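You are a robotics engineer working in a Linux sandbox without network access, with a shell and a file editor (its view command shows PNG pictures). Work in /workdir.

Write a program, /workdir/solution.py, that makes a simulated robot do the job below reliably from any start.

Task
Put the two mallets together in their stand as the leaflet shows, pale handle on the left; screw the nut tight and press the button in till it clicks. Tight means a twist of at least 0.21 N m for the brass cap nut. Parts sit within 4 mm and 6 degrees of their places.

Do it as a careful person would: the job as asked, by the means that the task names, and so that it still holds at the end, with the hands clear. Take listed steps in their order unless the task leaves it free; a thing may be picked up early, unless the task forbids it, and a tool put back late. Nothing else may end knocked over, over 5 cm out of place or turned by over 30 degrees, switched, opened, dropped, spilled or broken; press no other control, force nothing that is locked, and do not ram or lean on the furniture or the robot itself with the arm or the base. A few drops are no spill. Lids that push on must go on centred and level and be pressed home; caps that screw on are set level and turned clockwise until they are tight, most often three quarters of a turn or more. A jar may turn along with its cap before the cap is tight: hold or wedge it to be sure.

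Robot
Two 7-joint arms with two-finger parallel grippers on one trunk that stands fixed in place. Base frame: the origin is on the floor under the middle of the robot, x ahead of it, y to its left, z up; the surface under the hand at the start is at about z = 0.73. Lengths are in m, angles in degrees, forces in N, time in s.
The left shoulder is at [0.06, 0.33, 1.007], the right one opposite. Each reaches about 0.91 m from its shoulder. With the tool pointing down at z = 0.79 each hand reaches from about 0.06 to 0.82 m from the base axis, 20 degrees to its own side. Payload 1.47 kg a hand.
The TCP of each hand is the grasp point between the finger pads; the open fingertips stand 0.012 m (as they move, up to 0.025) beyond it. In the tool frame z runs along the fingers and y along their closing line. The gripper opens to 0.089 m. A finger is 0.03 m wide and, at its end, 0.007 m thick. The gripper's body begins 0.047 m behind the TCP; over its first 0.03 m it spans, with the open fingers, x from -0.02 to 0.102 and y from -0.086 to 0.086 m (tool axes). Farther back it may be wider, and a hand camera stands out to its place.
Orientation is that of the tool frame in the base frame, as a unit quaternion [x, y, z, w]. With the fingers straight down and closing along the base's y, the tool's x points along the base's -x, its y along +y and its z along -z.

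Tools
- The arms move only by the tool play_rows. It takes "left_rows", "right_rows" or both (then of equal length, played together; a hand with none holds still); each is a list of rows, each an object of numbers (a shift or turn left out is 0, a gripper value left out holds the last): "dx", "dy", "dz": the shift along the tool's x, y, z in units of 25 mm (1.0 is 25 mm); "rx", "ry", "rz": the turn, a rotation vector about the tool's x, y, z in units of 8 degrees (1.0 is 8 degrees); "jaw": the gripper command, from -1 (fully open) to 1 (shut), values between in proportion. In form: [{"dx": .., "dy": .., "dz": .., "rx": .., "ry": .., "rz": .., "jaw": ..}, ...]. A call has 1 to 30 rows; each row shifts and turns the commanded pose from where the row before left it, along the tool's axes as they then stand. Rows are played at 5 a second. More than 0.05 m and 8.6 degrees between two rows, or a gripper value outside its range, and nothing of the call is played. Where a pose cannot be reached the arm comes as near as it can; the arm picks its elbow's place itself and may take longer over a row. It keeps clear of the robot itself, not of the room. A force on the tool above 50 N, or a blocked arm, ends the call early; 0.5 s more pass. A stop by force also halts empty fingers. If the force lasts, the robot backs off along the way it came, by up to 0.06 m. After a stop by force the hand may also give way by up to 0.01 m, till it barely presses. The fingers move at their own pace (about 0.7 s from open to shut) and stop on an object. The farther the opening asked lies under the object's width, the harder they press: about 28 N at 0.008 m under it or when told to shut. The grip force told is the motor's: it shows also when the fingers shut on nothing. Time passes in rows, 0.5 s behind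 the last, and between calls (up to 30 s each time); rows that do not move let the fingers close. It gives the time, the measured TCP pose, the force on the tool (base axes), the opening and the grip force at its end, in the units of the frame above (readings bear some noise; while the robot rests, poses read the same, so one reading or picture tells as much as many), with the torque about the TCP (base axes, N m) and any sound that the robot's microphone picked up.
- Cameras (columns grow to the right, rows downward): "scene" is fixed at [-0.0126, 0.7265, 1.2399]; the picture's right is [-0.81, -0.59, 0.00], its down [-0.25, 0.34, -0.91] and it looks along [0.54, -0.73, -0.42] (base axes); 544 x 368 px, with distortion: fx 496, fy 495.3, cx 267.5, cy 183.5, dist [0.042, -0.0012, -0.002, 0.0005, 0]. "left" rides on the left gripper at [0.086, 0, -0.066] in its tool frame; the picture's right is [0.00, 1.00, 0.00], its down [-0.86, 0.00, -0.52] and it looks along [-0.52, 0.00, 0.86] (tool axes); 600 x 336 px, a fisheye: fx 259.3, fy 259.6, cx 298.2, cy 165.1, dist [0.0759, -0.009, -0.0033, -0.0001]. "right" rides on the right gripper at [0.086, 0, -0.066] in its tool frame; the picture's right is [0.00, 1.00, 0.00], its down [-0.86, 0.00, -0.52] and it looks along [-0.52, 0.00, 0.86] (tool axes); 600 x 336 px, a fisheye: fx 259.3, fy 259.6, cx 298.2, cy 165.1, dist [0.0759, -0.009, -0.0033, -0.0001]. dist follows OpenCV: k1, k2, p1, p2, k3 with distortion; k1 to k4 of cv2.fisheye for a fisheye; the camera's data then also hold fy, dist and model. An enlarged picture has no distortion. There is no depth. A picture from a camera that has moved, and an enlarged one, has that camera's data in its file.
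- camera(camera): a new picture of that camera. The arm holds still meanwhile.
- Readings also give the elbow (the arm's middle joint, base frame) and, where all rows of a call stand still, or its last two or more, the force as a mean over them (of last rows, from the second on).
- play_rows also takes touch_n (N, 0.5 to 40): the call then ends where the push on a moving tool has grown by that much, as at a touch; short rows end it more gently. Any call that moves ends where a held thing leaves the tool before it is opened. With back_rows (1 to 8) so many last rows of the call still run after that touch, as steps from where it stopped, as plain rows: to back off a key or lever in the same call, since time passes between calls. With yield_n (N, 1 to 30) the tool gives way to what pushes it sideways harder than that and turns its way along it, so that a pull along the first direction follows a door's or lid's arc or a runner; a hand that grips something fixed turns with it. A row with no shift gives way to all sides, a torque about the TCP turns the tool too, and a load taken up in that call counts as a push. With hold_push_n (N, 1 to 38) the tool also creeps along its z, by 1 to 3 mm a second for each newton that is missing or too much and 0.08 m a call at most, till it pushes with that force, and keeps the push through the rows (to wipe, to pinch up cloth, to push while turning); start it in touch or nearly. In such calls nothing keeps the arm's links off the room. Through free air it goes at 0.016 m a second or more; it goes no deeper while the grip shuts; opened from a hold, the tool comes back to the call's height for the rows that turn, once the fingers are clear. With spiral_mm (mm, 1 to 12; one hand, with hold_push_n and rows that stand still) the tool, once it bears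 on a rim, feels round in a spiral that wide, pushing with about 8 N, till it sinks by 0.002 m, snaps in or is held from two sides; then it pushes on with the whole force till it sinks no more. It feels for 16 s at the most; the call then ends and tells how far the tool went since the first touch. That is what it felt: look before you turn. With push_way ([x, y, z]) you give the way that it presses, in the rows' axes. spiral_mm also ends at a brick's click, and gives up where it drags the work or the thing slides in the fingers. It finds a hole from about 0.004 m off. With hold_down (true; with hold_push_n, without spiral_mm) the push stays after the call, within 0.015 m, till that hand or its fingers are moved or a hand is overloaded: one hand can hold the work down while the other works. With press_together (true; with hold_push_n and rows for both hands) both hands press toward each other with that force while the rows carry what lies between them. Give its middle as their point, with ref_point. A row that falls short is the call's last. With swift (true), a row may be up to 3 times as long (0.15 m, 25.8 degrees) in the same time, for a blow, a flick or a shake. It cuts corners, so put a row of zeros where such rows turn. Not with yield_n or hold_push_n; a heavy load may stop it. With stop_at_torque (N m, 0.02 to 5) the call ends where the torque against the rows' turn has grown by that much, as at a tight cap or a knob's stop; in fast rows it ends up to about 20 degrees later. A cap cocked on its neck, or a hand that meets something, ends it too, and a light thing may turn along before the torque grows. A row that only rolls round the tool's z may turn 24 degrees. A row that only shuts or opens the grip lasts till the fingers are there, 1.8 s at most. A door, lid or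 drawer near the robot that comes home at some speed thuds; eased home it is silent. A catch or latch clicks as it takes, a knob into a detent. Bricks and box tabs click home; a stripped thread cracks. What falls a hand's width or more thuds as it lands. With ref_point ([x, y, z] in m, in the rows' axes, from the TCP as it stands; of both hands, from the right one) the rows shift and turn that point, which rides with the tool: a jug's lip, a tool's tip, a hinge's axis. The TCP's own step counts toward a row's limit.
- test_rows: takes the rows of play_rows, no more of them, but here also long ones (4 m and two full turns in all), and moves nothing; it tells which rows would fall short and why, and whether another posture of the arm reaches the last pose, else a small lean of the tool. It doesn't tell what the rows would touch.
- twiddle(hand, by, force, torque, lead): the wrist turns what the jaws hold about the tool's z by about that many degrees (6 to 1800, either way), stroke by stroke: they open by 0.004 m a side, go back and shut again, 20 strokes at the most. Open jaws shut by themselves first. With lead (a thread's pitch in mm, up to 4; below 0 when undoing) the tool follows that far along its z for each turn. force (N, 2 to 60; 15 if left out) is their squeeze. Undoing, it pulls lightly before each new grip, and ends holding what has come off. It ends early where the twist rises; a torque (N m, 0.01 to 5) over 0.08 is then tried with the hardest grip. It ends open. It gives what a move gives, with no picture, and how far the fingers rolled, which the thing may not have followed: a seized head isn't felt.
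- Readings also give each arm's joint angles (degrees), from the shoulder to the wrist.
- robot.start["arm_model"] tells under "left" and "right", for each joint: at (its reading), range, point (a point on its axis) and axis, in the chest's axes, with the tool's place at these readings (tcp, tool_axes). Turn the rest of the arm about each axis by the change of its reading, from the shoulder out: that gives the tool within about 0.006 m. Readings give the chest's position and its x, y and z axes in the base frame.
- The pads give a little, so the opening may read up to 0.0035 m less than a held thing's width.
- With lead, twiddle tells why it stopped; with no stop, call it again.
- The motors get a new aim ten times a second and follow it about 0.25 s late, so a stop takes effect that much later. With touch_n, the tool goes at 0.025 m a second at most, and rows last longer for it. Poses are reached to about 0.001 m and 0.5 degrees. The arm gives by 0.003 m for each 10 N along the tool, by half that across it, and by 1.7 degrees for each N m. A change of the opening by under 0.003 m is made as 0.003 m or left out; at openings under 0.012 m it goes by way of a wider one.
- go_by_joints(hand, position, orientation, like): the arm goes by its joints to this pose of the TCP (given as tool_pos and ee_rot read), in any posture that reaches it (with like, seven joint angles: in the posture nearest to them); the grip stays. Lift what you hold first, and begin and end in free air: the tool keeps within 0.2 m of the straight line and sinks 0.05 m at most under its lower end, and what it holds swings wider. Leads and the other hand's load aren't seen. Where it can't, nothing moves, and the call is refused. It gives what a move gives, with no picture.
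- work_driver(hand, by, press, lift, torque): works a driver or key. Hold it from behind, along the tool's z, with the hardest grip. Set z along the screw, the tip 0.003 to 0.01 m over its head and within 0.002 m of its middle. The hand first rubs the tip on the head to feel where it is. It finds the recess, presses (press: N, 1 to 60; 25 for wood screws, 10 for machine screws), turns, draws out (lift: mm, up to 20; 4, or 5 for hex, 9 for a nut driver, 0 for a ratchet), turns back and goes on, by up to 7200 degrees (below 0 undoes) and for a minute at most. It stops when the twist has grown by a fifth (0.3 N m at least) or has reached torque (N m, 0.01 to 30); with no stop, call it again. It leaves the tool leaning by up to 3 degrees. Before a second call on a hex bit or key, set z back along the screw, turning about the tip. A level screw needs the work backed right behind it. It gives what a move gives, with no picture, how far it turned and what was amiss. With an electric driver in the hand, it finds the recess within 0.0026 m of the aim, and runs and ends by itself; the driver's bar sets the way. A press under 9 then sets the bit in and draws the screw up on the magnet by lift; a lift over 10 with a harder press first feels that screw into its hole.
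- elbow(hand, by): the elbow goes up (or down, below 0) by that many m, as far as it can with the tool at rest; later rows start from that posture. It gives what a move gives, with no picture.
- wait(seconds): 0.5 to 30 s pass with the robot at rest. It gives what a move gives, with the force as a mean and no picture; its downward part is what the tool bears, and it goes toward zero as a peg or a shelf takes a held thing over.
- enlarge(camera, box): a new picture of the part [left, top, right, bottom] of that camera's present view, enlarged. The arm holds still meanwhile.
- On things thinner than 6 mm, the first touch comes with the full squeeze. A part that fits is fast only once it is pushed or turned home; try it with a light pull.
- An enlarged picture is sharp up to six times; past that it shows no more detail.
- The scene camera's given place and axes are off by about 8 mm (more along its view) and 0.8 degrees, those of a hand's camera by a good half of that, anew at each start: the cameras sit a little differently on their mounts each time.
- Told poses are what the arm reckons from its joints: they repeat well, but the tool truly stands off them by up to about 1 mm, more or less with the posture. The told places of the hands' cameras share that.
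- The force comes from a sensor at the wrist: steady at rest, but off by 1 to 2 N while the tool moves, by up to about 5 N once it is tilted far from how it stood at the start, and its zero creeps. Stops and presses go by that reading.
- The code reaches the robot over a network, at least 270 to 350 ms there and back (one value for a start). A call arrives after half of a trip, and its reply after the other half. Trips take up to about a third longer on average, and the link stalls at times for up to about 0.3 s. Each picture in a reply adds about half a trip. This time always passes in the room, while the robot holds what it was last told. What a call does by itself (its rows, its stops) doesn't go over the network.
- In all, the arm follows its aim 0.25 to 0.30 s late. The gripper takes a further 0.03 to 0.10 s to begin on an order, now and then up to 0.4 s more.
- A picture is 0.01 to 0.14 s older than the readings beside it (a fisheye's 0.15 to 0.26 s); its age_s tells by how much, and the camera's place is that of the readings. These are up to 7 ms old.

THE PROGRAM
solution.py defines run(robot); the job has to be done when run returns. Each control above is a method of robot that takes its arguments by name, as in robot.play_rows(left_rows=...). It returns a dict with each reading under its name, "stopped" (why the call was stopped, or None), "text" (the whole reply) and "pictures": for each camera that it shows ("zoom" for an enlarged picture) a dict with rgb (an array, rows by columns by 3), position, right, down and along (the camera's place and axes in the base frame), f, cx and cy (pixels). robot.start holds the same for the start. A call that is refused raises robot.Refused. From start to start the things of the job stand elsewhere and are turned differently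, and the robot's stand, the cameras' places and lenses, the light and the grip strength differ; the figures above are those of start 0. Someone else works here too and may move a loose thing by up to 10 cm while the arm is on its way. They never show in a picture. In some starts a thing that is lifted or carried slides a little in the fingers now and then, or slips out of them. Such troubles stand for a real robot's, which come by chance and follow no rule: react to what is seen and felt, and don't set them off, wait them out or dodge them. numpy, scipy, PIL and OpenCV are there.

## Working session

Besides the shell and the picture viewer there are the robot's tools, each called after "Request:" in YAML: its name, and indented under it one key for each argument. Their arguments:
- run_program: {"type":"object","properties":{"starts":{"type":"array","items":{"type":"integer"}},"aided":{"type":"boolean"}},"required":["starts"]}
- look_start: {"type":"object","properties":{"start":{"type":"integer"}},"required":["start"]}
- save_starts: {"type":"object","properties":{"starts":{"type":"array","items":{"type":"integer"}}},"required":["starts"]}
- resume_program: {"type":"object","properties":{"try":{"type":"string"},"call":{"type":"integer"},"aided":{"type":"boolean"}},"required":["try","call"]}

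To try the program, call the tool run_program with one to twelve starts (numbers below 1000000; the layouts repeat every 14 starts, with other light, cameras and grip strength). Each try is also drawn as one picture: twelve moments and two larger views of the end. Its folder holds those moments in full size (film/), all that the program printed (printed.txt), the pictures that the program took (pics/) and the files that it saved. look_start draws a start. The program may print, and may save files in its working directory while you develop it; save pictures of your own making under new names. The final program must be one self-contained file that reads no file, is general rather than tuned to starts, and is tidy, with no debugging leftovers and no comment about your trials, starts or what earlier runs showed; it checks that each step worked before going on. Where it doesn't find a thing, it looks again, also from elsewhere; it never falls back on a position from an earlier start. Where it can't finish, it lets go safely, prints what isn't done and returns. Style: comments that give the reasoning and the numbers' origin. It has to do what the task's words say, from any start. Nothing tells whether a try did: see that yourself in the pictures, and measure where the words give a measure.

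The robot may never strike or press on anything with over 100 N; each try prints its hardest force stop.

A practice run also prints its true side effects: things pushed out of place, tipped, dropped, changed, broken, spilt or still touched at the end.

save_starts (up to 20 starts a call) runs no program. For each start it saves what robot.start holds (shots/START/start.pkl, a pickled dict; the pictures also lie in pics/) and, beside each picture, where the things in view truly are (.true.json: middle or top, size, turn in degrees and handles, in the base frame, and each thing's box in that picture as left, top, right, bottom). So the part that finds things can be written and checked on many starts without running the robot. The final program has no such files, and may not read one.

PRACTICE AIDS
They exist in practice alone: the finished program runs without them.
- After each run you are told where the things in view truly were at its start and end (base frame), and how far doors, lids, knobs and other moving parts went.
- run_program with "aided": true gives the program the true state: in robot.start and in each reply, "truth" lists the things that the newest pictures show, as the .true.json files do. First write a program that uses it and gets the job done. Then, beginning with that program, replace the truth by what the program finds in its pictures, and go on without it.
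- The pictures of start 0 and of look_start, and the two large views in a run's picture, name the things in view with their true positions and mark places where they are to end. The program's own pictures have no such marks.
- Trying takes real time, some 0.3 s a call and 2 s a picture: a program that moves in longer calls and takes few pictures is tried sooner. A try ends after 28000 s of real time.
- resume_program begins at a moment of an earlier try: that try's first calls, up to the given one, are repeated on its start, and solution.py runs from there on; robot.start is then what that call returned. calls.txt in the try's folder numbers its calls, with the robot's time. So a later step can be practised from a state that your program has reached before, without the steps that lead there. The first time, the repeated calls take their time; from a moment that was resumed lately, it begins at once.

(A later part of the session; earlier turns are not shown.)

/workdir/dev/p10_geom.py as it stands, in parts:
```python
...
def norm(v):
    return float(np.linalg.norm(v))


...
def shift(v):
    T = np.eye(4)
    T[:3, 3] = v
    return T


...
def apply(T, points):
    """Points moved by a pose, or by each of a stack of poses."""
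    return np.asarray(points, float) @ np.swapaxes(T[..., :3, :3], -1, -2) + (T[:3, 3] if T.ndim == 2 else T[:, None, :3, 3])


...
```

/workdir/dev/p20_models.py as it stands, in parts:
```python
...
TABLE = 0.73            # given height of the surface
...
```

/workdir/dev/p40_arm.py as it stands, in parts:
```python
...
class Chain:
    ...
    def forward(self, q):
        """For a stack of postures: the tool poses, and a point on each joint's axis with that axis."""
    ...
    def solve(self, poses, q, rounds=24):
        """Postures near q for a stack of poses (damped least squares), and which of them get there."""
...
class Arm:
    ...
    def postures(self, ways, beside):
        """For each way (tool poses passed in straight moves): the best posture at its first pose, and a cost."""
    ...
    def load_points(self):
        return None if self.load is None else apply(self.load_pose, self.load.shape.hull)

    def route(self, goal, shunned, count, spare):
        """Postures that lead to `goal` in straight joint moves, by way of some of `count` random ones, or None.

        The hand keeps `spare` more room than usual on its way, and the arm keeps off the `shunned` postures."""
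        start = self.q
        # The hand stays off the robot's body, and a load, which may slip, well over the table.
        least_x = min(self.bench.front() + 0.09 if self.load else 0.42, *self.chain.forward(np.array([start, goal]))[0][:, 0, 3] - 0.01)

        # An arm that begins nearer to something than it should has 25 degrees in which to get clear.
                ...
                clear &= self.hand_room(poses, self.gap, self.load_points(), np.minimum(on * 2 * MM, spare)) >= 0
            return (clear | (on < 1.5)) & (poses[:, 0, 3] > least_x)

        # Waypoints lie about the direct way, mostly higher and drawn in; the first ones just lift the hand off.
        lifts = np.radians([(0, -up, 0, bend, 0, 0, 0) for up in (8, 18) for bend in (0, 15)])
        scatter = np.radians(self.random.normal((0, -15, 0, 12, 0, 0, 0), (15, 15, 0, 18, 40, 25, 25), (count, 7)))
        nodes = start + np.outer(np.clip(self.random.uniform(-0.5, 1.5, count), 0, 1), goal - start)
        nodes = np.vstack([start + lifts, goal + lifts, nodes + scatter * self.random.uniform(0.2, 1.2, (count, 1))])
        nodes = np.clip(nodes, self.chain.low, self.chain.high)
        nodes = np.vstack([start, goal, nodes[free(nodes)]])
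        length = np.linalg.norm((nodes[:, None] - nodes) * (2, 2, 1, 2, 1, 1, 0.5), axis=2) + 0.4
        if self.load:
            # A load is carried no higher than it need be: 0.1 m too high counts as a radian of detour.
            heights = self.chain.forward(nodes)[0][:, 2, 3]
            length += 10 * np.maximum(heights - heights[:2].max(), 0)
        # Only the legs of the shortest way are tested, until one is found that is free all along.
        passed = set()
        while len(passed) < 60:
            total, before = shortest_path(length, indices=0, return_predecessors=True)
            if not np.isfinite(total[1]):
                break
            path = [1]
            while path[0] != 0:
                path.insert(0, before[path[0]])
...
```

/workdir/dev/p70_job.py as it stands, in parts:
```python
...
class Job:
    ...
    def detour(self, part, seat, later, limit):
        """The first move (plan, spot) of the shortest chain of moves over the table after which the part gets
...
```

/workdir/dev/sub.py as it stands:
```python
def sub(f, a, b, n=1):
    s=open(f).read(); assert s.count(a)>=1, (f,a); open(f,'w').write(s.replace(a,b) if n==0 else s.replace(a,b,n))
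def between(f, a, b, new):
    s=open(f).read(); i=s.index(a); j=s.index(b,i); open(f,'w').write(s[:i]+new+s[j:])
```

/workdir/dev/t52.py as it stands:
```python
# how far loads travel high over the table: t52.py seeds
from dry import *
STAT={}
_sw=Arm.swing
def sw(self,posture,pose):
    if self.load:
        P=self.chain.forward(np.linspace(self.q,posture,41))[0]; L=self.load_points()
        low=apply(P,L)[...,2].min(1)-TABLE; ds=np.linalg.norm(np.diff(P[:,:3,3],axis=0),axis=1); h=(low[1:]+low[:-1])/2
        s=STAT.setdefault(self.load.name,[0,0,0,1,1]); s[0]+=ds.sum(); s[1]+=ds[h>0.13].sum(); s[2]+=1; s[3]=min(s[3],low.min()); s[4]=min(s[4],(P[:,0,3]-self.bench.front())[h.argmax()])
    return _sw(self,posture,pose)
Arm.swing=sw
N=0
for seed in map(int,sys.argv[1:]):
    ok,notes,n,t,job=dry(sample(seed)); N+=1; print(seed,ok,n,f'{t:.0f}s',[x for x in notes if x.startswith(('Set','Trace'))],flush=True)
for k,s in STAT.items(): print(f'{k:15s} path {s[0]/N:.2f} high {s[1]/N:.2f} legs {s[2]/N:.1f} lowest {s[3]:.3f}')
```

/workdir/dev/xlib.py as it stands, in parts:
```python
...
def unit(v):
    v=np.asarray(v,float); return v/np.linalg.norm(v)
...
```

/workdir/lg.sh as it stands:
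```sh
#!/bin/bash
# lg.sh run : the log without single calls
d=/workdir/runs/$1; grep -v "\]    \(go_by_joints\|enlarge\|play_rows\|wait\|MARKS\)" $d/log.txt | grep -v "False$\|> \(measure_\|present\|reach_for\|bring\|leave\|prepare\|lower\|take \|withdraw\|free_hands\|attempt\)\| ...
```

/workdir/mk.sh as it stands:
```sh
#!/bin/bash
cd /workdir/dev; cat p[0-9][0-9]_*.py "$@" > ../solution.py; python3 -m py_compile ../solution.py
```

```bash
cd /workdir/dev; cat > /tmp/e.py <<'E'
from sub import *
f='p40_arm.py'
sub(f,'''    def route(self, goal, shunned, count, spare):''','''    def low_approaches(self, goal):
        """Postures a little short of `goal`, with the hand as low as it is now, or nearly."""
        pose = self.chain.forward(goal[None])[0][0]
        back = (self.pose - pose)[:3, 3]
        sides = unit([back * [1, 1, 0], unit(back * [1, 1, 0]) - X, -X])
        poses = np.array([shift(far * side + share * min(back[2], 0) * Z) @ pose
                          for far in (0.03, 0.06, 0.1) for side in sides for share in (0.9, 0.65)])
        return self.chain.solve(poses, np.tile(goal, (len(poses), 1)))[0]

    def hazards(self, q):
        """For each pair of postures, what carrying the load from one to the other costs, in radians of detour.

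        A part that slips out from more than 0.12 m up bounces, and may roll off the table. So each 0.1 m of way
        above that height counts, and so does each 0.1 m that the hand rises over the first two postures."""
        poses = self.chain.forward(q)[0]
        places, over = poses[:, :3, 3], apply(poses, self.load_points())[..., 2].min(1) - TABLE - 0.12
        high_share = np.add.outer(*[np.maximum(over, 0)] * 2) / np.add.outer(*[np.abs(over) + 1e-9] * 2)
        return (20 * high_share * np.linalg.norm(places[:, None] - places, axis=2)
                + 10 * np.maximum(places[:, 2] - places[:2, 2].max(), 0))

    def route(self, goal, shunned, count, spare):''')
sub(f,'''        nodes = np.clip(nodes, self.chain.low, self.chain.high)
''','''        nodes = np.clip(np.vstack([nodes, self.low_approaches(goal)]) if self.load else nodes, self.chain.low, self.chain.high)
''')
between(f,'''            # A load is carried no higher than it need be''','''        # Only the legs of the shortest''','''            length += self.hazards(nodes)
''')
E
PYTHONPATH=. python3 /tmp/e.py; (OMP_NUM_THREADS=1 timeout 560 python3 t52.py 4 6 8 11 > /tmp/o1.txt 2>&1 &); OMP_NUM_THREADS=1 timeout 560 python3 t52.py 10 14 24 25 > /tmp/o2.txt 2>&1; sleep 20; cat /tmp/o1.txt /tmp/o2.txt
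```

```text
4 True 182 48s []
6 True 173 55s []
8 True 194 69s []
11 True 169 57s []
pale handle     path 0.40 high 0.00 legs 3.0 lowest 0.047
brown handle    path 0.71 high 0.37 legs 4.0 lowest 0.062
first ferrule   path 0.40 high 0.13 legs 2.8 lowest 0.035
second ferrule  path 0.29 high 0.13 legs 2.2 lowest 0.080
dark head       path 0.40 high 0.15 legs 2.5 lowest 0.046
cap nut         path 0.43 high 0.27 legs 3.2 lowest 0.018
cross head      path 0.30 high 0.08 legs 2.0 lowest 0.032
button          path 0.39 high 0.19 legs 3.0 lowest 0.060
10 True 208 81s []
14 True 178 59s []
24 True 179 55s []
25 True 193 69s []
cross head      path 0.45 high 0.08 legs 3.0 lowest 0.018
pale handle     path 0.51 high 0.03 legs 4.2 lowest 0.026
brown handle    path 0.74 high 0.29 legs 4.8 lowest 0.059
first ferrule   path 0.43 high 0.16 legs 2.8 lowest 0.047
second ferrule  path 0.31 high 0.10 legs 3.0 lowest 0.067
dark head       path 0.41 high 0.16 legs 3.0 lowest 0.051
cap nut         path 0.47 high 0.28 legs 3.5 lowest 0.018
button          path 0.34 high 0.14 legs 3.0 lowest 0.036
```

```bash
cd /workdir/dev; sed -i 's/for far in (0.03, 0.06, 0.1) for side in sides/for far in (0.03, 0.06, 0.1, 0.15) for side in sides/' p40_arm.py; (OMP_NUM_THREADS=1 timeout 560 python3 t52.py 4 6 8 11 1007 > /tmp/o1.txt 2>&1 &); OMP_NUM_THREADS=1 timeout 560 python3 t52.py 10 14 24 25 1004 > /tmp/o2.txt 2>&1; sleep 20; grep -v "handle  \|cross" /tmp/o1.txt /tmp/o2.txt -h; cd ..; ./mk.sh d_log.py; rm -rf runs/0[0-3]*/pics runs/04[0-5]*/pics
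```

```text
4 True 184 54s []
6 True 173 54s []
8 True 195 74s []
11 True 169 52s []
1007 True 171 70s []
first ferrule   path 0.59 high 0.35 legs 3.2 lowest 0.035
second ferrule  path 0.28 high 0.13 legs 2.0 lowest 0.080
dark head       path 0.44 high 0.14 legs 2.8 lowest 0.038
cap nut         path 0.44 high 0.24 legs 3.6 lowest 0.018
button          path 0.37 high 0.19 legs 3.0 lowest 0.060
10 True 208 85s []
14 True 179 59s []
24 True 180 55s []
25 True 193 60s []
1004 True 194 73s []
first ferrule   path 0.42 high 0.15 legs 2.6 lowest 0.047
second ferrule  path 0.33 high 0.11 legs 3.0 lowest 0.066
dark head       path 0.50 high 0.12 legs 3.6 lowest 0.053
cap nut         path 0.48 high 0.26 legs 3.8 lowest 0.018
button          path 0.32 high 0.14 legs 3.0 lowest 0.036
```

Request:
run_program:
  starts: [182,183,184,185,186,187,188,189,190,191,192,193]

```text
start 182: the program ran to its end; ended at 878 s after 304 calls; force stops 0; side effects: none; picture: runs/047_start182/film.png
truly, at the start (base frame, m): pale studded handle middle [0.548, 0.295, 0.758], turned -116.0 degrees; brass ferrule middle [0.52, -0.163, 0.757], turned -85.0 degrees; dark tapered head middle [0.509, -0.011, 0.767], turned -11.0 degrees; brown bored handle middle [0.562, 0.366, 0.758], turned -116.0 degrees; brass ferrule middle [0.525, -0.213, 0.757], turned -85.0 degrees; pale cross head middle [0.691, -0.347, 0.753], turned -173.0 degrees; brass cap nut middle [0.529, -0.26, 0.758], turned -85.0 degrees; dark wooden button middle [0.452, -0.213, 0.742], turned 68.0 degrees; fittings block middle [0.527, -0.235, 0.74], turned -85.0 degrees; handle cradle middle [0.528, 0.344, 0.741], turned -116.0 degrees; mallet leaflet middle [0.792, -0.021, 0.863], turned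 -96.0 degrees
truly, at the end (base frame, m): pale studded handle middle [0.625, 0.129, 0.847], turned -40.0 degrees; brass ferrule middle [0.625, 0.01, 0.865], turned -85.0 degrees; dark tapered head middle [0.625, 0.13, 0.909], turned -122.0 degrees; brown bored handle middle [0.625, 0.01, 0.828], turned -46.0 degrees; brass ferrule middle [0.625, 0.13, 0.865], turned 137.0 degrees; pale cross head middle [0.625, 0.009, 0.895], turned -90.0 degrees; brass cap nut middle [0.625, 0.129, 0.955], turned 141.0 degrees; dark wooden button middle [0.625, 0.01, 0.918], turned 68.0 degrees; handle cradle middle [0.528, 0.344, 0.741], turned -116.0 degrees; pale segment middle [0.475, -0.519, 0.741], turned -80.0 degrees; fittings block middle [0.527, -0.235, 0.74], turned -85.0 degrees; pale segment middle [0.547, -0.519, 0.741], turned -82.0 degrees; pale segment middle [0.475, -0.597, 0.741], turned -106.0 degrees; red segment middle [0.547, -0.597, 0.741], turned -115.0 degrees
Both mallets stand assembled; the nut is tight, the button in.
calls 304 time 877.9 cpu 156

start 183: the program ran to its end; ended at 769 s after 277 calls; force stops 0; side effects: none; picture: runs/047_start183/film.png
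truly, at the start (base frame, m): pale studded handle middle [0.589, 0.324, 0.758], turned -55.0 degrees; brass ferrule middle [0.516, -0.127, 0.757], turned -85.0 degrees; dark tapered head middle [0.444, 0.007, 0.767], turned -95.0 degrees; brown bored handle middle [0.534, 0.37, 0.758], turned -55.0 degrees; brass ferrule middle [0.52, -0.177, 0.757], turned -85.0 degrees; pale cross head middle [0.695, -0.049, 0.753], turned -75.0 degrees; brass cap nut middle [0.524, -0.224, 0.758], turned -85.0 degrees; dark wooden button middle [0.748, -0.169, 0.742], turned -90.0 degrees; fittings block middle [0.522, -0.199, 0.74], turned -85.0 degrees; handle cradle middle [0.537, 0.33, 0.741], turned -55.0 degrees; pale segment middle [0.475, -0.519, 0.741], turned -80.0 degrees; pale segment middle [0.547, -0.519, 0.741], turned -82.0 degrees; pale segment middle [0.475, -0.597, 0.741], turned -106.0 degrees; red segment middle [0.547, -0.597, 0.741], turned -115.0 degrees
truly, at the end (base frame, m): pale studded handle middle [0.625, 0.13, 0.847], turned -40.0 degrees; brass ferrule middle [0.625, 0.01, 0.865], turned -85.0 degrees; dark tapered head middle [0.625, 0.131, 0.909], turned -104.0 degrees; brown bored handle middle [0.625, 0.01, 0.828], turned -45.0 degrees; brass ferrule middle [0.625, 0.13, 0.865], turned -96.0 degrees; pale cross head middle [0.625, 0.01, 0.895], turned -90.0 degrees; brass cap nut middle [0.625, 0.13, 0.955], turned -108.0 degrees; dark wooden button middle [0.625, 0.01, 0.918], turned -90.0 degrees; handle cradle middle [0.537, 0.33, 0.741], turned -55.0 degrees; pale segment middle [0.475, -0.519, 0.741], turned -80.0 degrees; fittings block middle [0.522, -0.199, 0.74], turned -85.0 degrees; pale segment middle [0.547, -0.519, 0.741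], turned -82.0 degrees; pale segment middle [0.475, -0.597, 0.741], turned -106.0 degrees; red segment middle [0.547, -0.597, 0.741], turned -115.0 degrees
Both mallets stand assembled; the nut is tight, the button in.
calls 277 time 768.4 cpu 135

start 184: the program ran to its end; ended at 1148 s after 426 calls; force stops 0; side effects: none; picture: runs/047_start184/film.png
truly, at the start (base frame, m): pale studded handle middle [0.67, 0.266, 0.758], turned -106.0 degrees; brass ferrule middle [0.599, -0.171, 0.757], turned -82.0 degrees; dark tapered head middle [0.612, 0.005, 0.767], turned -70.0 degrees; brown bored handle middle [0.671, 0.338, 0.758], turned -106.0 degrees; brass ferrule middle [0.606, -0.22, 0.757], turned -82.0 degrees; pale cross head middle [0.746, -0.287, 0.753], turned -54.0 degrees; brass cap nut middle [0.612, -0.267, 0.758], turned -82.0 degrees; dark wooden button middle [0.536, -0.437, 0.742], turned -2.0 degrees; fittings block middle [0.609, -0.242, 0.74], turned -82.0 degrees; pale segment middle [0.525, -0.569, 0.741], turned -80.0 degrees; pale segment middle [0.597, -0.569, 0.741], turned -82.0 degrees
truly, at the end (base frame, m): pale studded handle middle [0.675, 0.08, 0.847], turned -135.0 degrees; brass ferrule middle [0.675, 0.08, 0.865], turned -74.0 degrees; dark tapered head middle [0.675, 0.079, 0.909], turned -146.0 degrees; brown bored handle middle [0.675, -0.04, 0.828], turned -120.0 degrees; brass ferrule middle [0.675, -0.04, 0.865], turned -84.0 degrees; pale cross head middle [0.675, -0.04, 0.895], turned 90.0 degrees; brass cap nut middle [0.675, 0.08, 0.955], turned -110.0 degrees; dark wooden button middle [0.675, -0.04, 0.918], turned -44.0 degrees; pale segment middle [0.525, -0.569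, 0.741], turned -80.0 degrees; fittings block middle [0.609, -0.242, 0.74], turned -82.0 degrees; handle cradle middle [0.642, 0.31, 0.741], turned -106.0 degrees; pale segment middle [0.597, -0.569, 0.741], turned -82.0 degrees
Setback: the second ferrule slipped out of the fingers.
Setback: the button slipped out of the fingers.
Setback: the button does not show in its place.
Both mallets stand assembled; the nut is tight, the button in.
calls 426 time 1147.3 cpu 230

start 185: the program ran to its end; ended at 608 s after 208 calls; force stops 0; side effects: joiner handle on the floor; picture: runs/047_start185/film.png
truly, at the start (base frame, m): pale studded handle middle [0.535, 0.275, 0.758], turned -119.0 degrees; brass ferrule middle [0.529, -0.132, 0.757], turned -89.0 degrees; dark tapered head middle [0.439, -0.287, 0.767], turned -33.0 degrees; brown bored handle middle [0.553, 0.345, 0.758], turned -119.0 degrees; brass ferrule middle [0.529, -0.182, 0.757], turned -89.0 degrees; pale cross head middle [0.641, -0.187, 0.753], turned 153.0 degrees; brass cap nut middle [0.53, -0.229, 0.758], turned -89.0 degrees; dark wooden button middle [0.495, -0.384, 0.742], turned 5.0 degrees; handle cradle middle [0.518, 0.324, 0.741], turned -119.0 degrees; fittings block middle [0.529, -0.204, 0.74], turned -89.0 degrees
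truly, at the end (base frame, m): pale studded handle middle [0.625, 0.13, 0.847], turned -30.0 degrees; brass ferrule middle [0.529, -0.132, 0.757], turned -89.0 degrees; dark tapered head middle [0.439, -0.287, 0.767], turned -33.0 degrees; brown bored handle middle [0.651, 0.777, 0.016], turned -28.0 degrees; brass ferrule middle [0.529, -0.182, 0.757], turned -89.0 degrees; pale cross head middle [0.641, -0.187, 0.753], turned 153.0 degrees; brass cap nut middle [0.53, -0.229, 0.758], turned -89.0 degrees; dark wooden button middle [0.495, -0.384, 0.742], turned 5.0 degrees; handle cradle middle [0.518, 0.324, 0.741], turned -119.0 degrees; pale segment middle [0.475, -0.519, 0.741], turned -80.0 degrees; fittings block middle [0.529, -0.204, 0.74], turned -89.0 degrees; pale segment middle [0.547, -0.519, 0.741], turned -82.0 degrees; pale segment middle [0.475, -0.597, 0.741], turned -106.0 degrees; red segment middle [0.547, -0.597, 0.741], turned -115.0 degrees
Setback: the brown handle slipped out of the fingers.
Setback: the brown handle was not found.
Setback: the brown handle was not found.
Setback: the brown handle was not found.
Setback: the brown handle was not found.
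Not done: brown handle, first ferrule, second ferrule, dark head, cap nut, cross head, button.
calls 208 time 608.1 cpu 384

start 186: the program ran to its end; ended at 1200 s after 430 calls; force stops 0; side effects: none; picture: runs/047_start186/film.png
truly, at the start (base frame, m): pale studded handle middle [0.532, 0.348, 0.758], turned -91.0 degrees; brass ferrule middle [0.621, -0.121, 0.757], turned -114.0 degrees; dark tapered head middle [0.713, -0.173, 0.767], turned -48.0 degrees; brown bored handle middle [0.514, 0.418, 0.758], turned -91.0 degrees; brass ferrule middle [0.6, -0.167, 0.757], turned -114.0 degrees; pale cross head middle [0.459, -0.022, 0.753], turned 65.0 degrees; brass cap nut middle [0.581, -0.21, 0.758], turned -114.0 degrees; dark wooden button middle [0.546, 0.012, 0.742], turned 24.0 degrees; fittings block middle [0.591, -0.187, 0.74], turned -114.0 degrees; handle cradle middle [0.493, 0.383, 0.741], turned -91.0 degrees; pale segment middle [0.475, -0.469, 0.741], turned -80.0 degrees; pale segment middle [0.547, -0.469, 0.741], turned -82.0 degrees; pale segment middle [0.475, -0.547, 0.741], turned -106.0 degrees
truly, at the end (base frame, m): pale studded handle middle [0.625, 0.179, 0.847], turned 151.0 degrees; brass ferrule middle [0.625, 0.06, 0.865], turned -109.0 degrees; dark tapered head middle [0.625, 0.179, 0.909], turned -94.0 degrees; brown bored handle middle [0.625, 0.06, 0.828], turned -44.0 degrees; brass ferrule middle [0.625, 0.179, 0.865], turned 158.0 degrees; pale cross head middle [0.625, 0.06, 0.895], turned 90.0 degrees; brass cap nut middle [0.625, 0.179, 0.955], turned -71.0 degrees; dark wooden button middle [0.625, 0.06, 0.918], turned 23.0 degrees; handle cradle middle [0.493, 0.383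, 0.741], turned -91.0 degrees; pale segment middle [0.475, -0.469, 0.741], turned -80.0 degrees; pale segment middle [0.547, -0.469, 0.741], turned -82.0 degrees; pale segment middle [0.475, -0.547, 0.741], turned -106.0 degrees; red segment middle [0.547, -0.547, 0.741], turned -115.0 degrees; dark segment middle [0.475, -0.625, 0.741], turned -91.0 degrees; fittings block middle [0.591, -0.187, 0.74], turned -114.0 degrees
Setback: the cap nut slipped out of the fingers.
Setback: the cap nut slipped out of the fingers.
Setback: no arm could take the cap nut as it lay.
Both mallets stand assembled; the nut is tight, the button in.
calls 430 time 1200.3 cpu 279

start 187: the program ran to its end; ended at 885 s after 321 calls; force stops 0; side effects: none; picture: runs/047_start187/film.png
truly, at the start (base frame, m): pale studded handle middle [0.598, 0.279, 0.758], turned -116.0 degrees; brass ferrule middle [0.665, -0.222, 0.757], turned -100.0 degrees; dark tapered head middle [0.739, 0.036, 0.767], turned -174.0 degrees; brown bored handle middle [0.612, 0.35, 0.758], turned -116.0 degrees; brass ferrule middle [0.656, -0.271, 0.757], turned -100.0 degrees; pale cross head middle [0.538, -0.093, 0.753], turned -37.0 degrees; brass cap nut middle [0.648, -0.317, 0.758], turned -100.0 degrees; dark wooden button middle [0.499, -0.413, 0.742], turned 35.0 degrees; fittings block middle [0.653, -0.292, 0.74], turned -100.0 degrees; handle cradle middle [0.578, 0.328, 0.741], turned -116.0 degrees
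truly, at the end (base frame, m): pale studded handle middle [0.675, 0.08, 0.847], turned -90.0 degrees; brass ferrule middle [0.675, 0.08, 0.865], turned -170.0 degrees; dark tapered head middle [0.675, 0.08, 0.909], turned 172.0 degrees; brown bored handle middle [0.675, -0.04, 0.828], turned -121.0 degrees; brass ferrule middle [0.676, -0.04, 0.865], turned -102.0 degrees; pale cross head middle [0.675, -0.04, 0.895], turned 90.0 degrees; brass cap nut middle [0.675, 0.08, 0.955], turned -121.0 degrees; dark wooden button middle [0.675, -0.04, 0.918], turned 35.0 degrees; handle cradle middle [0.578, 0.328, 0.741], turned -116.0 degrees; pale segment middle [0.525, -0.569, 0.741], turned -80.0 degrees; fittings block middle [0.653, -0.292, 0.74], turned -100.0 degrees; pale segment middle [0.597, -0.569, 0.741], turned -82.0 degrees
Both mallets stand assembled; the nut is tight, the button in.
calls 321 time 884.5 cpu 160

start 188: the program ran to its end; ended at 1045 s after 378 calls; force stops 0; side effects: none; picture: runs/047_start188/film.png
truly, at the start (base frame, m): pale studded handle middle [0.693, 0.235, 0.758], turned -121.0 degrees; brass ferrule middle [0.619, -0.212, 0.757], turned -107.0 degrees; dark tapered head middle [0.555, -0.067, 0.767], turned 78.0 degrees; brown bored handle middle [0.713, 0.305, 0.758], turned -121.0 degrees; brass ferrule middle [0.604, -0.259, 0.757], turned -107.0 degrees; pale cross head middle [0.487, -0.318, 0.753], turned 99.0 degrees; brass cap nut middle [0.59, -0.304, 0.758], turned -107.0 degrees; dark wooden button middle [0.658, -0.102, 0.75], turned -86.0 degrees; fittings block middle [0.598, -0.28, 0.74], turned -107.0 degrees; handle cradle middle [0.677, 0.286, 0.741], turned -121.0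 degrees
truly, at the end (base frame, m): pale studded handle middle [0.675, 0.079, 0.847], turned 136.0 degrees; brass ferrule middle [0.675, 0.079, 0.865], turned 93.0 degrees; dark tapered head middle [0.675, 0.079, 0.909], turned -23.0 degrees; brown bored handle middle [0.675, -0.04, 0.828], turned -119.0 degrees; brass ferrule middle [0.675, -0.04, 0.865], turned -107.0 degrees; pale cross head middle [0.675, -0.04, 0.895], turned -90.0 degrees; brass cap nut middle [0.675, 0.079, 0.955], turned 163.0 degrees; dark wooden button middle [0.675, -0.04, 0.918], turned 16.0 degrees; fittings block middle [0.598, -0.28, 0.74], turned -107.0 degrees; pale segment middle [0.525, -0.569, 0.741], turned -80.0 degrees; pale segment middle [0.597, -0.569, 0.741], turned -82.0 degrees
Setback: the button is not where it was seen.
Both mallets stand assembled; the nut is tight, the button in.
calls 378 time 1044.9 cpu 198

start 189: the program ran to its end; ended at 893 s after 328 calls; force stops 0; side effects: none; picture: runs/047_start189/film.png
truly, at the start (base frame, m): pale studded handle middle [0.558, 0.259, 0.758], turned -90.0 degrees; brass ferrule middle [0.457, -0.059, 0.757], turned -72.0 degrees; dark tapered head middle [0.606, -0.137, 0.767], turned 38.0 degrees; brown bored handle middle [0.539, 0.329, 0.758], turned -90.0 degrees; brass ferrule middle [0.473, -0.107, 0.757], turned -72.0 degrees; pale cross head middle [0.744, -0.256, 0.753], turned 79.0 degrees; brass cap nut middle [0.487, -0.151, 0.758], turned -72.0 degrees; dark wooden button middle [0.573, -0.014, 0.742], turned -10.0 degrees; fittings block middle [0.479, -0.128, 0.74], turned -72.0 degrees; handle cradle middle [0.519, 0.294, 0.741], turned -90.0 degrees; pale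 segment middle [0.475, -0.519, 0.741], turned -80.0 degrees; pale segment middle [0.547, -0.519, 0.741], turned -82.0 degrees
truly, at the end (base frame, m): pale studded handle middle [0.626, 0.13, 0.847], turned -41.0 degrees; brass ferrule middle [0.626, 0.13, 0.865], turned -88.0 degrees; dark tapered head middle [0.626, 0.13, 0.909], turned 21.0 degrees; brown bored handle middle [0.625, 0.01, 0.828], turned -46.0 degrees; brass ferrule middle [0.625, 0.01, 0.865], turned -72.0 degrees; pale cross head middle [0.625, 0.01, 0.895], turned 90.0 degrees; brass cap nut middle [0.626, 0.13, 0.955], turned -96.0 degrees; dark wooden button middle [0.625, 0.01, 0.918], turned -11.0 degrees; handle cradle middle [0.519, 0.294, 0.741], turned -90.0 degrees; pale segment middle [0.475, -0.519, 0.741], turned -80.0 degrees; pale segment middle [0.547, -0.519, 0.741], turned -82.0 degrees; fittings block middle [0.479, -0.128, 0.74], turned -72.0 degrees; pale segment middle [0.475, -0.597, 0.741], turned -106.0 degrees; red segment middle [0.547, -0.597, 0.741], turned -115.0 degrees
Setback: the fingers shut to 0 mm on the dark head.
Both mallets stand assembled; the nut is tight, the button in.
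calls 327 time 892.4 cpu 171

start 190: the program ran to its end; ended at 869 s after 312 calls; force stops 0; side effects: none; picture: runs/047_start190/film.png
truly, at the start (base frame, m): pale studded handle middle [0.602, 0.343, 0.758], turned -60.0 degrees; brass ferrule middle [0.559, -0.004, 0.757], turned -85.0 degrees; dark tapered head middle [0.774, 0.1, 0.767], turned 27.0 degrees; brown bored handle middle [0.551, 0.395, 0.758], turned -60.0 degrees; brass ferrule middle [0.563, -0.054, 0.757], turned -85.0 degrees; pale cross head middle [0.577, -0.251, 0.753], turned 9.0 degrees; brass cap nut middle [0.568, -0.1, 0.758], turned -85.0 degrees; dark wooden button middle [0.479, -0.088, 0.742], turned -103.0 degrees; fittings block middle [0.565, -0.076, 0.74], turned -85.0 degrees; handle cradle middle [0.551, 0.354, 0.741], turned -60.0 degrees; pale segment middle [0.525, -0.419, 0.741], turned -80.0 degrees
truly, at the end (base frame, m): pale studded handle middle [0.675, 0.23, 0.847], turned 171.0 degrees; brass ferrule middle [0.675, 0.23, 0.865], turned -1.0 degrees; dark tapered head middle [0.675, 0.23, 0.909], turned 3.0 degrees; brown bored handle middle [0.675, 0.11, 0.828], turned -46.0 degrees; brass ferrule middle [0.675, 0.11, 0.865], turned -84.0 degrees; pale cross head middle [0.675, 0.11, 0.895], turned 90.0 degrees; brass cap nut middle [0.675, 0.23, 0.955], turned -105.0 degrees; dark wooden button middle [0.675, 0.11, 0.918], turned -103.0 degrees; pale segment middle [0.525, -0.419, 0.741], turned -80.0 degrees; handle cradle middle [0.551, 0.354, 0.741], turned -60.0 degrees; pale segment middle [0.525, -0.497, 0.741], turned -106.0 degrees; pale segment middle [0.597, -0.419, 0.741], turned -82.0 degrees; dark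 segment middle [0.525, -0.575, 0.741], turned -91.0 degrees; red segment middle [0.597, -0.497, 0.741], turned -115.0 degrees
Setback: the second ferrule slipped out of the fingers.
Both mallets stand assembled; the nut is tight, the button in.
calls 312 time 869.2 cpu 162

start 191: the program ran to its end; ended at 825 s after 318 calls; force stops 0; side effects: none; picture: runs/047_start191/film.png
truly, at the start (base frame, m): pale studded handle middle [0.555, 0.187, 0.758], turned -86.0 degrees; brass ferrule middle [0.459, -0.202, 0.757], turned -94.0 degrees; dark tapered head middle [0.502, 0.033, 0.767], turned 136.0 degrees; brown bored handle middle [0.531, 0.255, 0.758], turned -86.0 degrees; brass ferrule middle [0.456, -0.252, 0.757], turned -94.0 degrees; pale cross head middle [0.762, -0.355, 0.753], turned -97.0 degrees; brass cap nut middle [0.453, -0.299, 0.758], turned -94.0 degrees; dark wooden button middle [0.562, -0.168, 0.742], turned 70.0 degrees; fittings block middle [0.454, -0.274, 0.74], turned -94.0 degrees; handle cradle middle [0.513, 0.219, 0.741], turned -86.0 degrees; mallet leaflet middle [0.839, 0.115, 0.863], turned -83.0 degrees
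truly, at the end (base frame, m): pale studded handle middle [0.625, 0.08, 0.847], turned 154.0 degrees; brass ferrule middle [0.625, 0.08, 0.865], turned 136.0 degrees; dark tapered head middle [0.625, 0.079, 0.909], turned -11.0 degrees; brown bored handle middle [0.625, -0.04, 0.828], turned -104.0 degrees; brass ferrule middle [0.625, -0.04, 0.865], turned -108.0 degrees; pale cross head middle [0.625, -0.04, 0.895], turned -90.0 degrees; brass cap nut middle [0.625, 0.08, 0.955], turned -120.0 degrees; dark wooden button middle [0.625, -0.04, 0.918], turned 69.0 degrees; fittings block middle [0.454, -0.274, 0.74], turned -94.0 degrees; handle cradle middle [0.513, 0.219, 0.741], turned -86.0 degrees; pale segment middle [0.475, -0.569, 0.741], turned -80.0 degrees; pale segment middle [0.547, -0.569, 0.741], turned -82.0 degrees; pale segment middle [0.475, -0.647, 0.741], turned -106.0 degrees
Both mallets stand assembled; the nut is tight, the button in.
calls 318 time 824.9 cpu 136

start 192: the program ran to its end; ended at 949 s after 322 calls; force stops 0; side effects: none; picture: runs/047_start192/film.png
truly, at the start (base frame, m): pale studded handle middle [0.469, 0.27, 0.758], turned -89.0 degrees; brass ferrule middle [0.423, 0.032, 0.757], turned -78.0 degrees; dark tapered head middle [0.52, -0.216, 0.767], turned 178.0 degrees; brown bored handle middle [0.449, 0.34, 0.758], turned -89.0 degrees; brass ferrule middle [0.434, -0.017, 0.757], turned -78.0 degrees; pale cross head middle [0.673, -0.293, 0.753], turned 108.0 degrees; brass cap nut middle [0.444, -0.063, 0.758], turned -78.0 degrees; dark wooden button middle [0.56, -0.058, 0.742], turned 131.0 degrees; handle cradle middle [0.429, 0.305, 0.741], turned -89.0 degrees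; fittings block middle [0.439, -0.038, 0.74], turned -78.0 degrees; mallet leaflet middle [0.728, 0.035, 0.863], turned -93.0 degrees
truly, at the end (base frame, m): pale studded handle middle [0.575, 0.18, 0.847], turned -33.0 degrees; brass ferrule middle [0.575, 0.18, 0.865], turned 89.0 degrees; dark tapered head middle [0.575, 0.179, 0.909], turned 130.0 degrees; brown bored handle middle [0.575, 0.06, 0.828], turned -31.0 degrees; brass ferrule middle [0.575, 0.06, 0.865], turned -84.0 degrees; pale cross head middle [0.575, 0.06, 0.895], turned -90.0 degrees; brass cap nut middle [0.575, 0.18, 0.955], turned -109.0 degrees; dark wooden button middle [0.575, 0.06, 0.918], turned 142.0 degrees; handle cradle middle [0.429, 0.305, 0.741], turned -89.0 degrees; pale segment middle [0.425, -0.469, 0.741], turned -80.0 degrees; pale segment middle [0.497, -0.469, 0.741], turned -82.0 degrees; pale segment middle [0.425, -0.547, 0.741], turned -106.0 degrees; red segment middle [0.497, -0.547, 0.741], turned -115.0 degrees; dark segment middle [0.425, -0.625, 0.741], turned -91.0 degrees; pale segment middle [0.497, -0.625, 0.741], turned -108.0 degrees
Setback: the dark head slipped out of the fingers.
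Both mallets stand assembled; the nut is tight, the button in.
calls 322 time 948.7 cpu 176

start 193: the program ran to its end; ended at 897 s after 312 calls; force stops 0; side effects: none; picture: runs/047_start193/film.png
truly, at the start (base frame, m): pale studded handle middle [0.593, 0.417, 0.758], turned -117.0 degrees; brass ferrule middle [0.568, -0.058, 0.757], turned -107.0 degrees; dark tapered head middle [0.679, -0.174, 0.767], turned 178.0 degrees; brown bored handle middle [0.607, 0.488, 0.758], turned -117.0 degrees; brass ferrule middle [0.553, -0.105, 0.757], turned -107.0 degrees; pale cross head middle [0.807, -0.155, 0.753], turned -86.0 degrees; brass cap nut middle [0.539, -0.15, 0.758], turned -107.0 degrees; dark wooden button middle [0.65, -0.081, 0.742], turned -59.0 degrees; fittings block middle [0.547, -0.126, 0.74], turned -107.0 degrees; pale segment middle [0.525, -0.419, 0.741], turned -80.0 degrees; pale segment middle [0.597, -0.419, 0.741], turned -82.0 degrees
truly, at the end (base frame, m): pale studded handle middle [0.675, 0.23, 0.847], turned 164.0 degrees; brass ferrule middle [0.674, 0.23, 0.865], turned -3.0 degrees; dark tapered head middle [0.675, 0.23, 0.909], turned 163.0 degrees; brown bored handle middle [0.675, 0.11, 0.828], turned -45.0 degrees; brass ferrule middle [0.675, 0.11, 0.865], turned -107.0 degrees; pale cross head middle [0.675, 0.11, 0.895], turned 90.0 degrees; brass cap nut middle [0.675, 0.23, 0.955], turned -134.0 degrees; dark wooden button middle [0.675, 0.11, 0.918], turned -59.0 degrees; pale segment middle [0.525, -0.419, 0.741], turned -80.0 degrees; pale segment middle [0.525, -0.497, 0.741], turned -106.0 degrees; pale segment middle [0.597, -0.419, 0.741], turned -82.0 degrees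; handle cradle middle [0.574, 0.466, 0.741], turned -117.0 degrees; dark segment middle [0.525, -0.575, 0.741], turned -91.0 degrees; red segment middle [0.597, -0.497, 0.741], turned -115.0 degrees; fittings block middle [0.547, -0.126, 0.74], turned -107.0 degrees
Both mallets stand assembled; the nut is tight, the button in.
calls 312 time 896.5 cpu 160
```

```bash
cd /workdir; grep -B7 -m1 "EVENT" runs/047_start185/log.txt | sed 's/array//; s/  */ /g' | cut -c1-170; grep -m3 "EVENT" runs/047_start185/log.txt | cut -c1-130; echo; for d in runs/047*; do awk -v d=$(basename $d) '/> take /{t=$5" "$6} /EVENT.*held thing left/{p=$0; sub(/.*EVENT /,"",p); sub(/\] .*/,"]",p); print d, t, p}' $d/log.txt; done; ./lg.sh 047_start184 150 | grep -B7 "does not show in its" | head -9; ./lg.sh 047_start188 150 | grep -B4 -A14 "is not where" | grep button
```

```text
[72 172s cpu46] play_rows left {'left_rows': 3, 'touch_n': 5} [0.6032 0.3164 0.7748] F [-0.4, 0.3, -0.1] M [-0.05, -0.06, 0.01] gap 0.0356 0.0 
[72 172s cpu46] < reach_for [0.6033 0.316 0.835 ]
[73 173s cpu46] play_rows left {'left_rows': 1} [0.6027 0.3156 0.7747] F [0.1, 0.3, -0.2] M [-0.07, -0.03, 0.0] gap 0.0216 28.1 
[74 176s cpu46] play_rows left {'left_rows': 4, 'touch_n': 12} [0.6042 0.3166 0.8353] F [0.3, 0.1, -0.6] M [-0.05, 0.0, 0.0] gap 0.0216 27.6 
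[74 176s cpu46] > bring left brown handle
[74 176s cpu46] > present left seat(brown handle [0.6249 0.0102 0.7376])
[74 176s cpu56] ROUTE left [ 0. 23. 1. 109. -1. 48. -27.] [ 54. 52. -0. 78. -84. 97. 130.] 60 0.025 4 9.8s
[75 188s cpu56] EVENT go_by_joints left [0.7074 0.2314 0.9518] None stopped (left hand): the held thing left the tool; the commanded pose 
[75 188s cpu56]    EVENT go_by_joints left [0.7074 0.2314 0.9518] None stopped (left hand): the held thing left the tool; the comm
[76 190s cpu56]    EVENT wait right [ 0.3598 -0.3598  1.0601] thud, thud 

047_start184 take second play_rows right [ 0.6065 -0.2183  0.8186]
047_start184 take button go_by_joints right [ 0.5799 -0.0339  0.8961]
047_start185 take brown go_by_joints left [0.7074 0.2314 0.9518]
047_start186 take cap go_by_joints right [0.5014 0.0916 0.792 ]
047_start186 take cap go_by_joints left [0.5255 0.1405 0.9655]
047_start190 take second play_rows left [ 0.5629 -0.0527  0.8127]
047_start192 take dark play_rows left [ 0.5183 -0.2147  0.8578]
[372 1012s] EXAMINE button mark 1.34 (c0.78 e0.58) moved [ 1.9 -1.1 0.3] 
[384 1035s] LOAD button mark 1.10 (c0.49 e0.61) [-0.2 1. 0.2 -0. 0. -0. ] 55 
[385 1035s] STACK brown handle True mark 1.15 (c0.71 e0.46) [ 1.8 0.4 0. 0.1 -1. 0.1] [0. 0.67 0.46] [] lean [-0.94 -0.09] 
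[390 1050s] < lower 0.0032
[393 1058s] < SETBACK measure_load the button cannot be made out in the fingers
[393 1058s] fits mark 0.16 (c0.04 e0.16) [ 0.4 3.9 -11.4 -0. -14.8 0. ]
[396 1065s] STACK brown handle False mark 0.35 (c0.04 e0.75) [-0.2 -0.4 -0.2 0. -0.2 0.1] [0. 0. 0.4] [-3.2] lean [-0.94 -0.09] 
[396 1065s] < SETBACK leave the button does not show in its place
[290 818s] > do button
[294 833s] EXAMINE button mark 0.00 (c0.00 e0.05) moved [ 12.8 -10.2 -0. ] 
[294 833s] EXAMINE button mark 0.00 (c0.00 e0.05) moved [14. -9.4 0.5] 
[294 833s] < SETBACK reach_for the button is not where it was seen
[305 853s] > unmount button
```

```bash
cd /workdir && cat mk.sh && ./mk.sh && wc solution.py && tail -60 solution.py && ls runs | tail -15
```

```text
#!/bin/bash
cd /workdir/dev; cat p[0-9][0-9]_*.py "$@" > ../solution.py; python3 -m py_compile ../solution.py
  2145  15450 118006 solution.py
                return self.put_here(arm)
        raise Setback(f"there is no place to put the {part.name} down")

    def put_here(self, arm):
        height = arm.pose[2, 3]
        arm.feel(shift((TABLE - height) * Z) @ arm.pose, 3 * MM, touch_n=4)
        self.let_go(arm, height - arm.pose[2, 3])

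    def free_hands(self):
        # Fingers that have just lost their part need a moment to shut.
        self.left.call("wait", seconds=1)
        for arm in self.arms:
            self.withdraw(arm)
        for arm in self.arms:
            if arm.load:
                self.put_back(arm)

    # --- the whole
    def attempt(self):
        """Go on from whatever state the bench is in, until the job is done or something goes wrong."""
        if self.stocks:
            self.free_hands()
            self.inspect()
        elif not self.calibrated:
            self.survey()
        if any(step.part not in self.mounted for step in self.steps):
            self.take_stock()
        # A part that lies close to the stand may be out of reach once the handles stand: move it beforehand.
        for step in self.steps[4:] if not self.mounted else ():
            if step.part.pose is not None and step.part is not self.bench.nut:
                self.prepare(step, functools.partial(self.as_before, step))
        for step in self.to_do():
            self.do(step)
        self.inspect()
        if self.to_do():
            raise Setback(f"the {self.to_do()[0].part.name} did not stay in its place")

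    def run(self):
        setbacks = Counter()
        while max(setbacks.values(), default=0) < TRIES:
            try:
                self.attempt()
                break
            except Setback as setback:
                print(f"Setback: {setback}.")
                # A search takes in the whole table, each time from other places; four of them are enough.
                setbacks[len(self.done)] += 3 if isinstance(setback, NotFound) else 1
        with contextlib.suppress(Setback):
            self.free_hands()
        for arm in self.arms:
            with contextlib.suppress(Setback):
                if arm.load:
                    self.put_here(arm)
                arm.rest()
        missing = [step.part.name for step in self.to_do()]
        print(f"Not done: {', '.join(missing)}." if missing else "Both mallets stand assembled; the nut is tight, the button in.")


def run(robot):
    Job(robot).run()
046_start179
046_start180
046_start181
047_start182
047_start183
047_start184
047_start185
047_start186
047_start187
047_start188
047_start189
047_start190
047_start191
047_start192
047_start193
```

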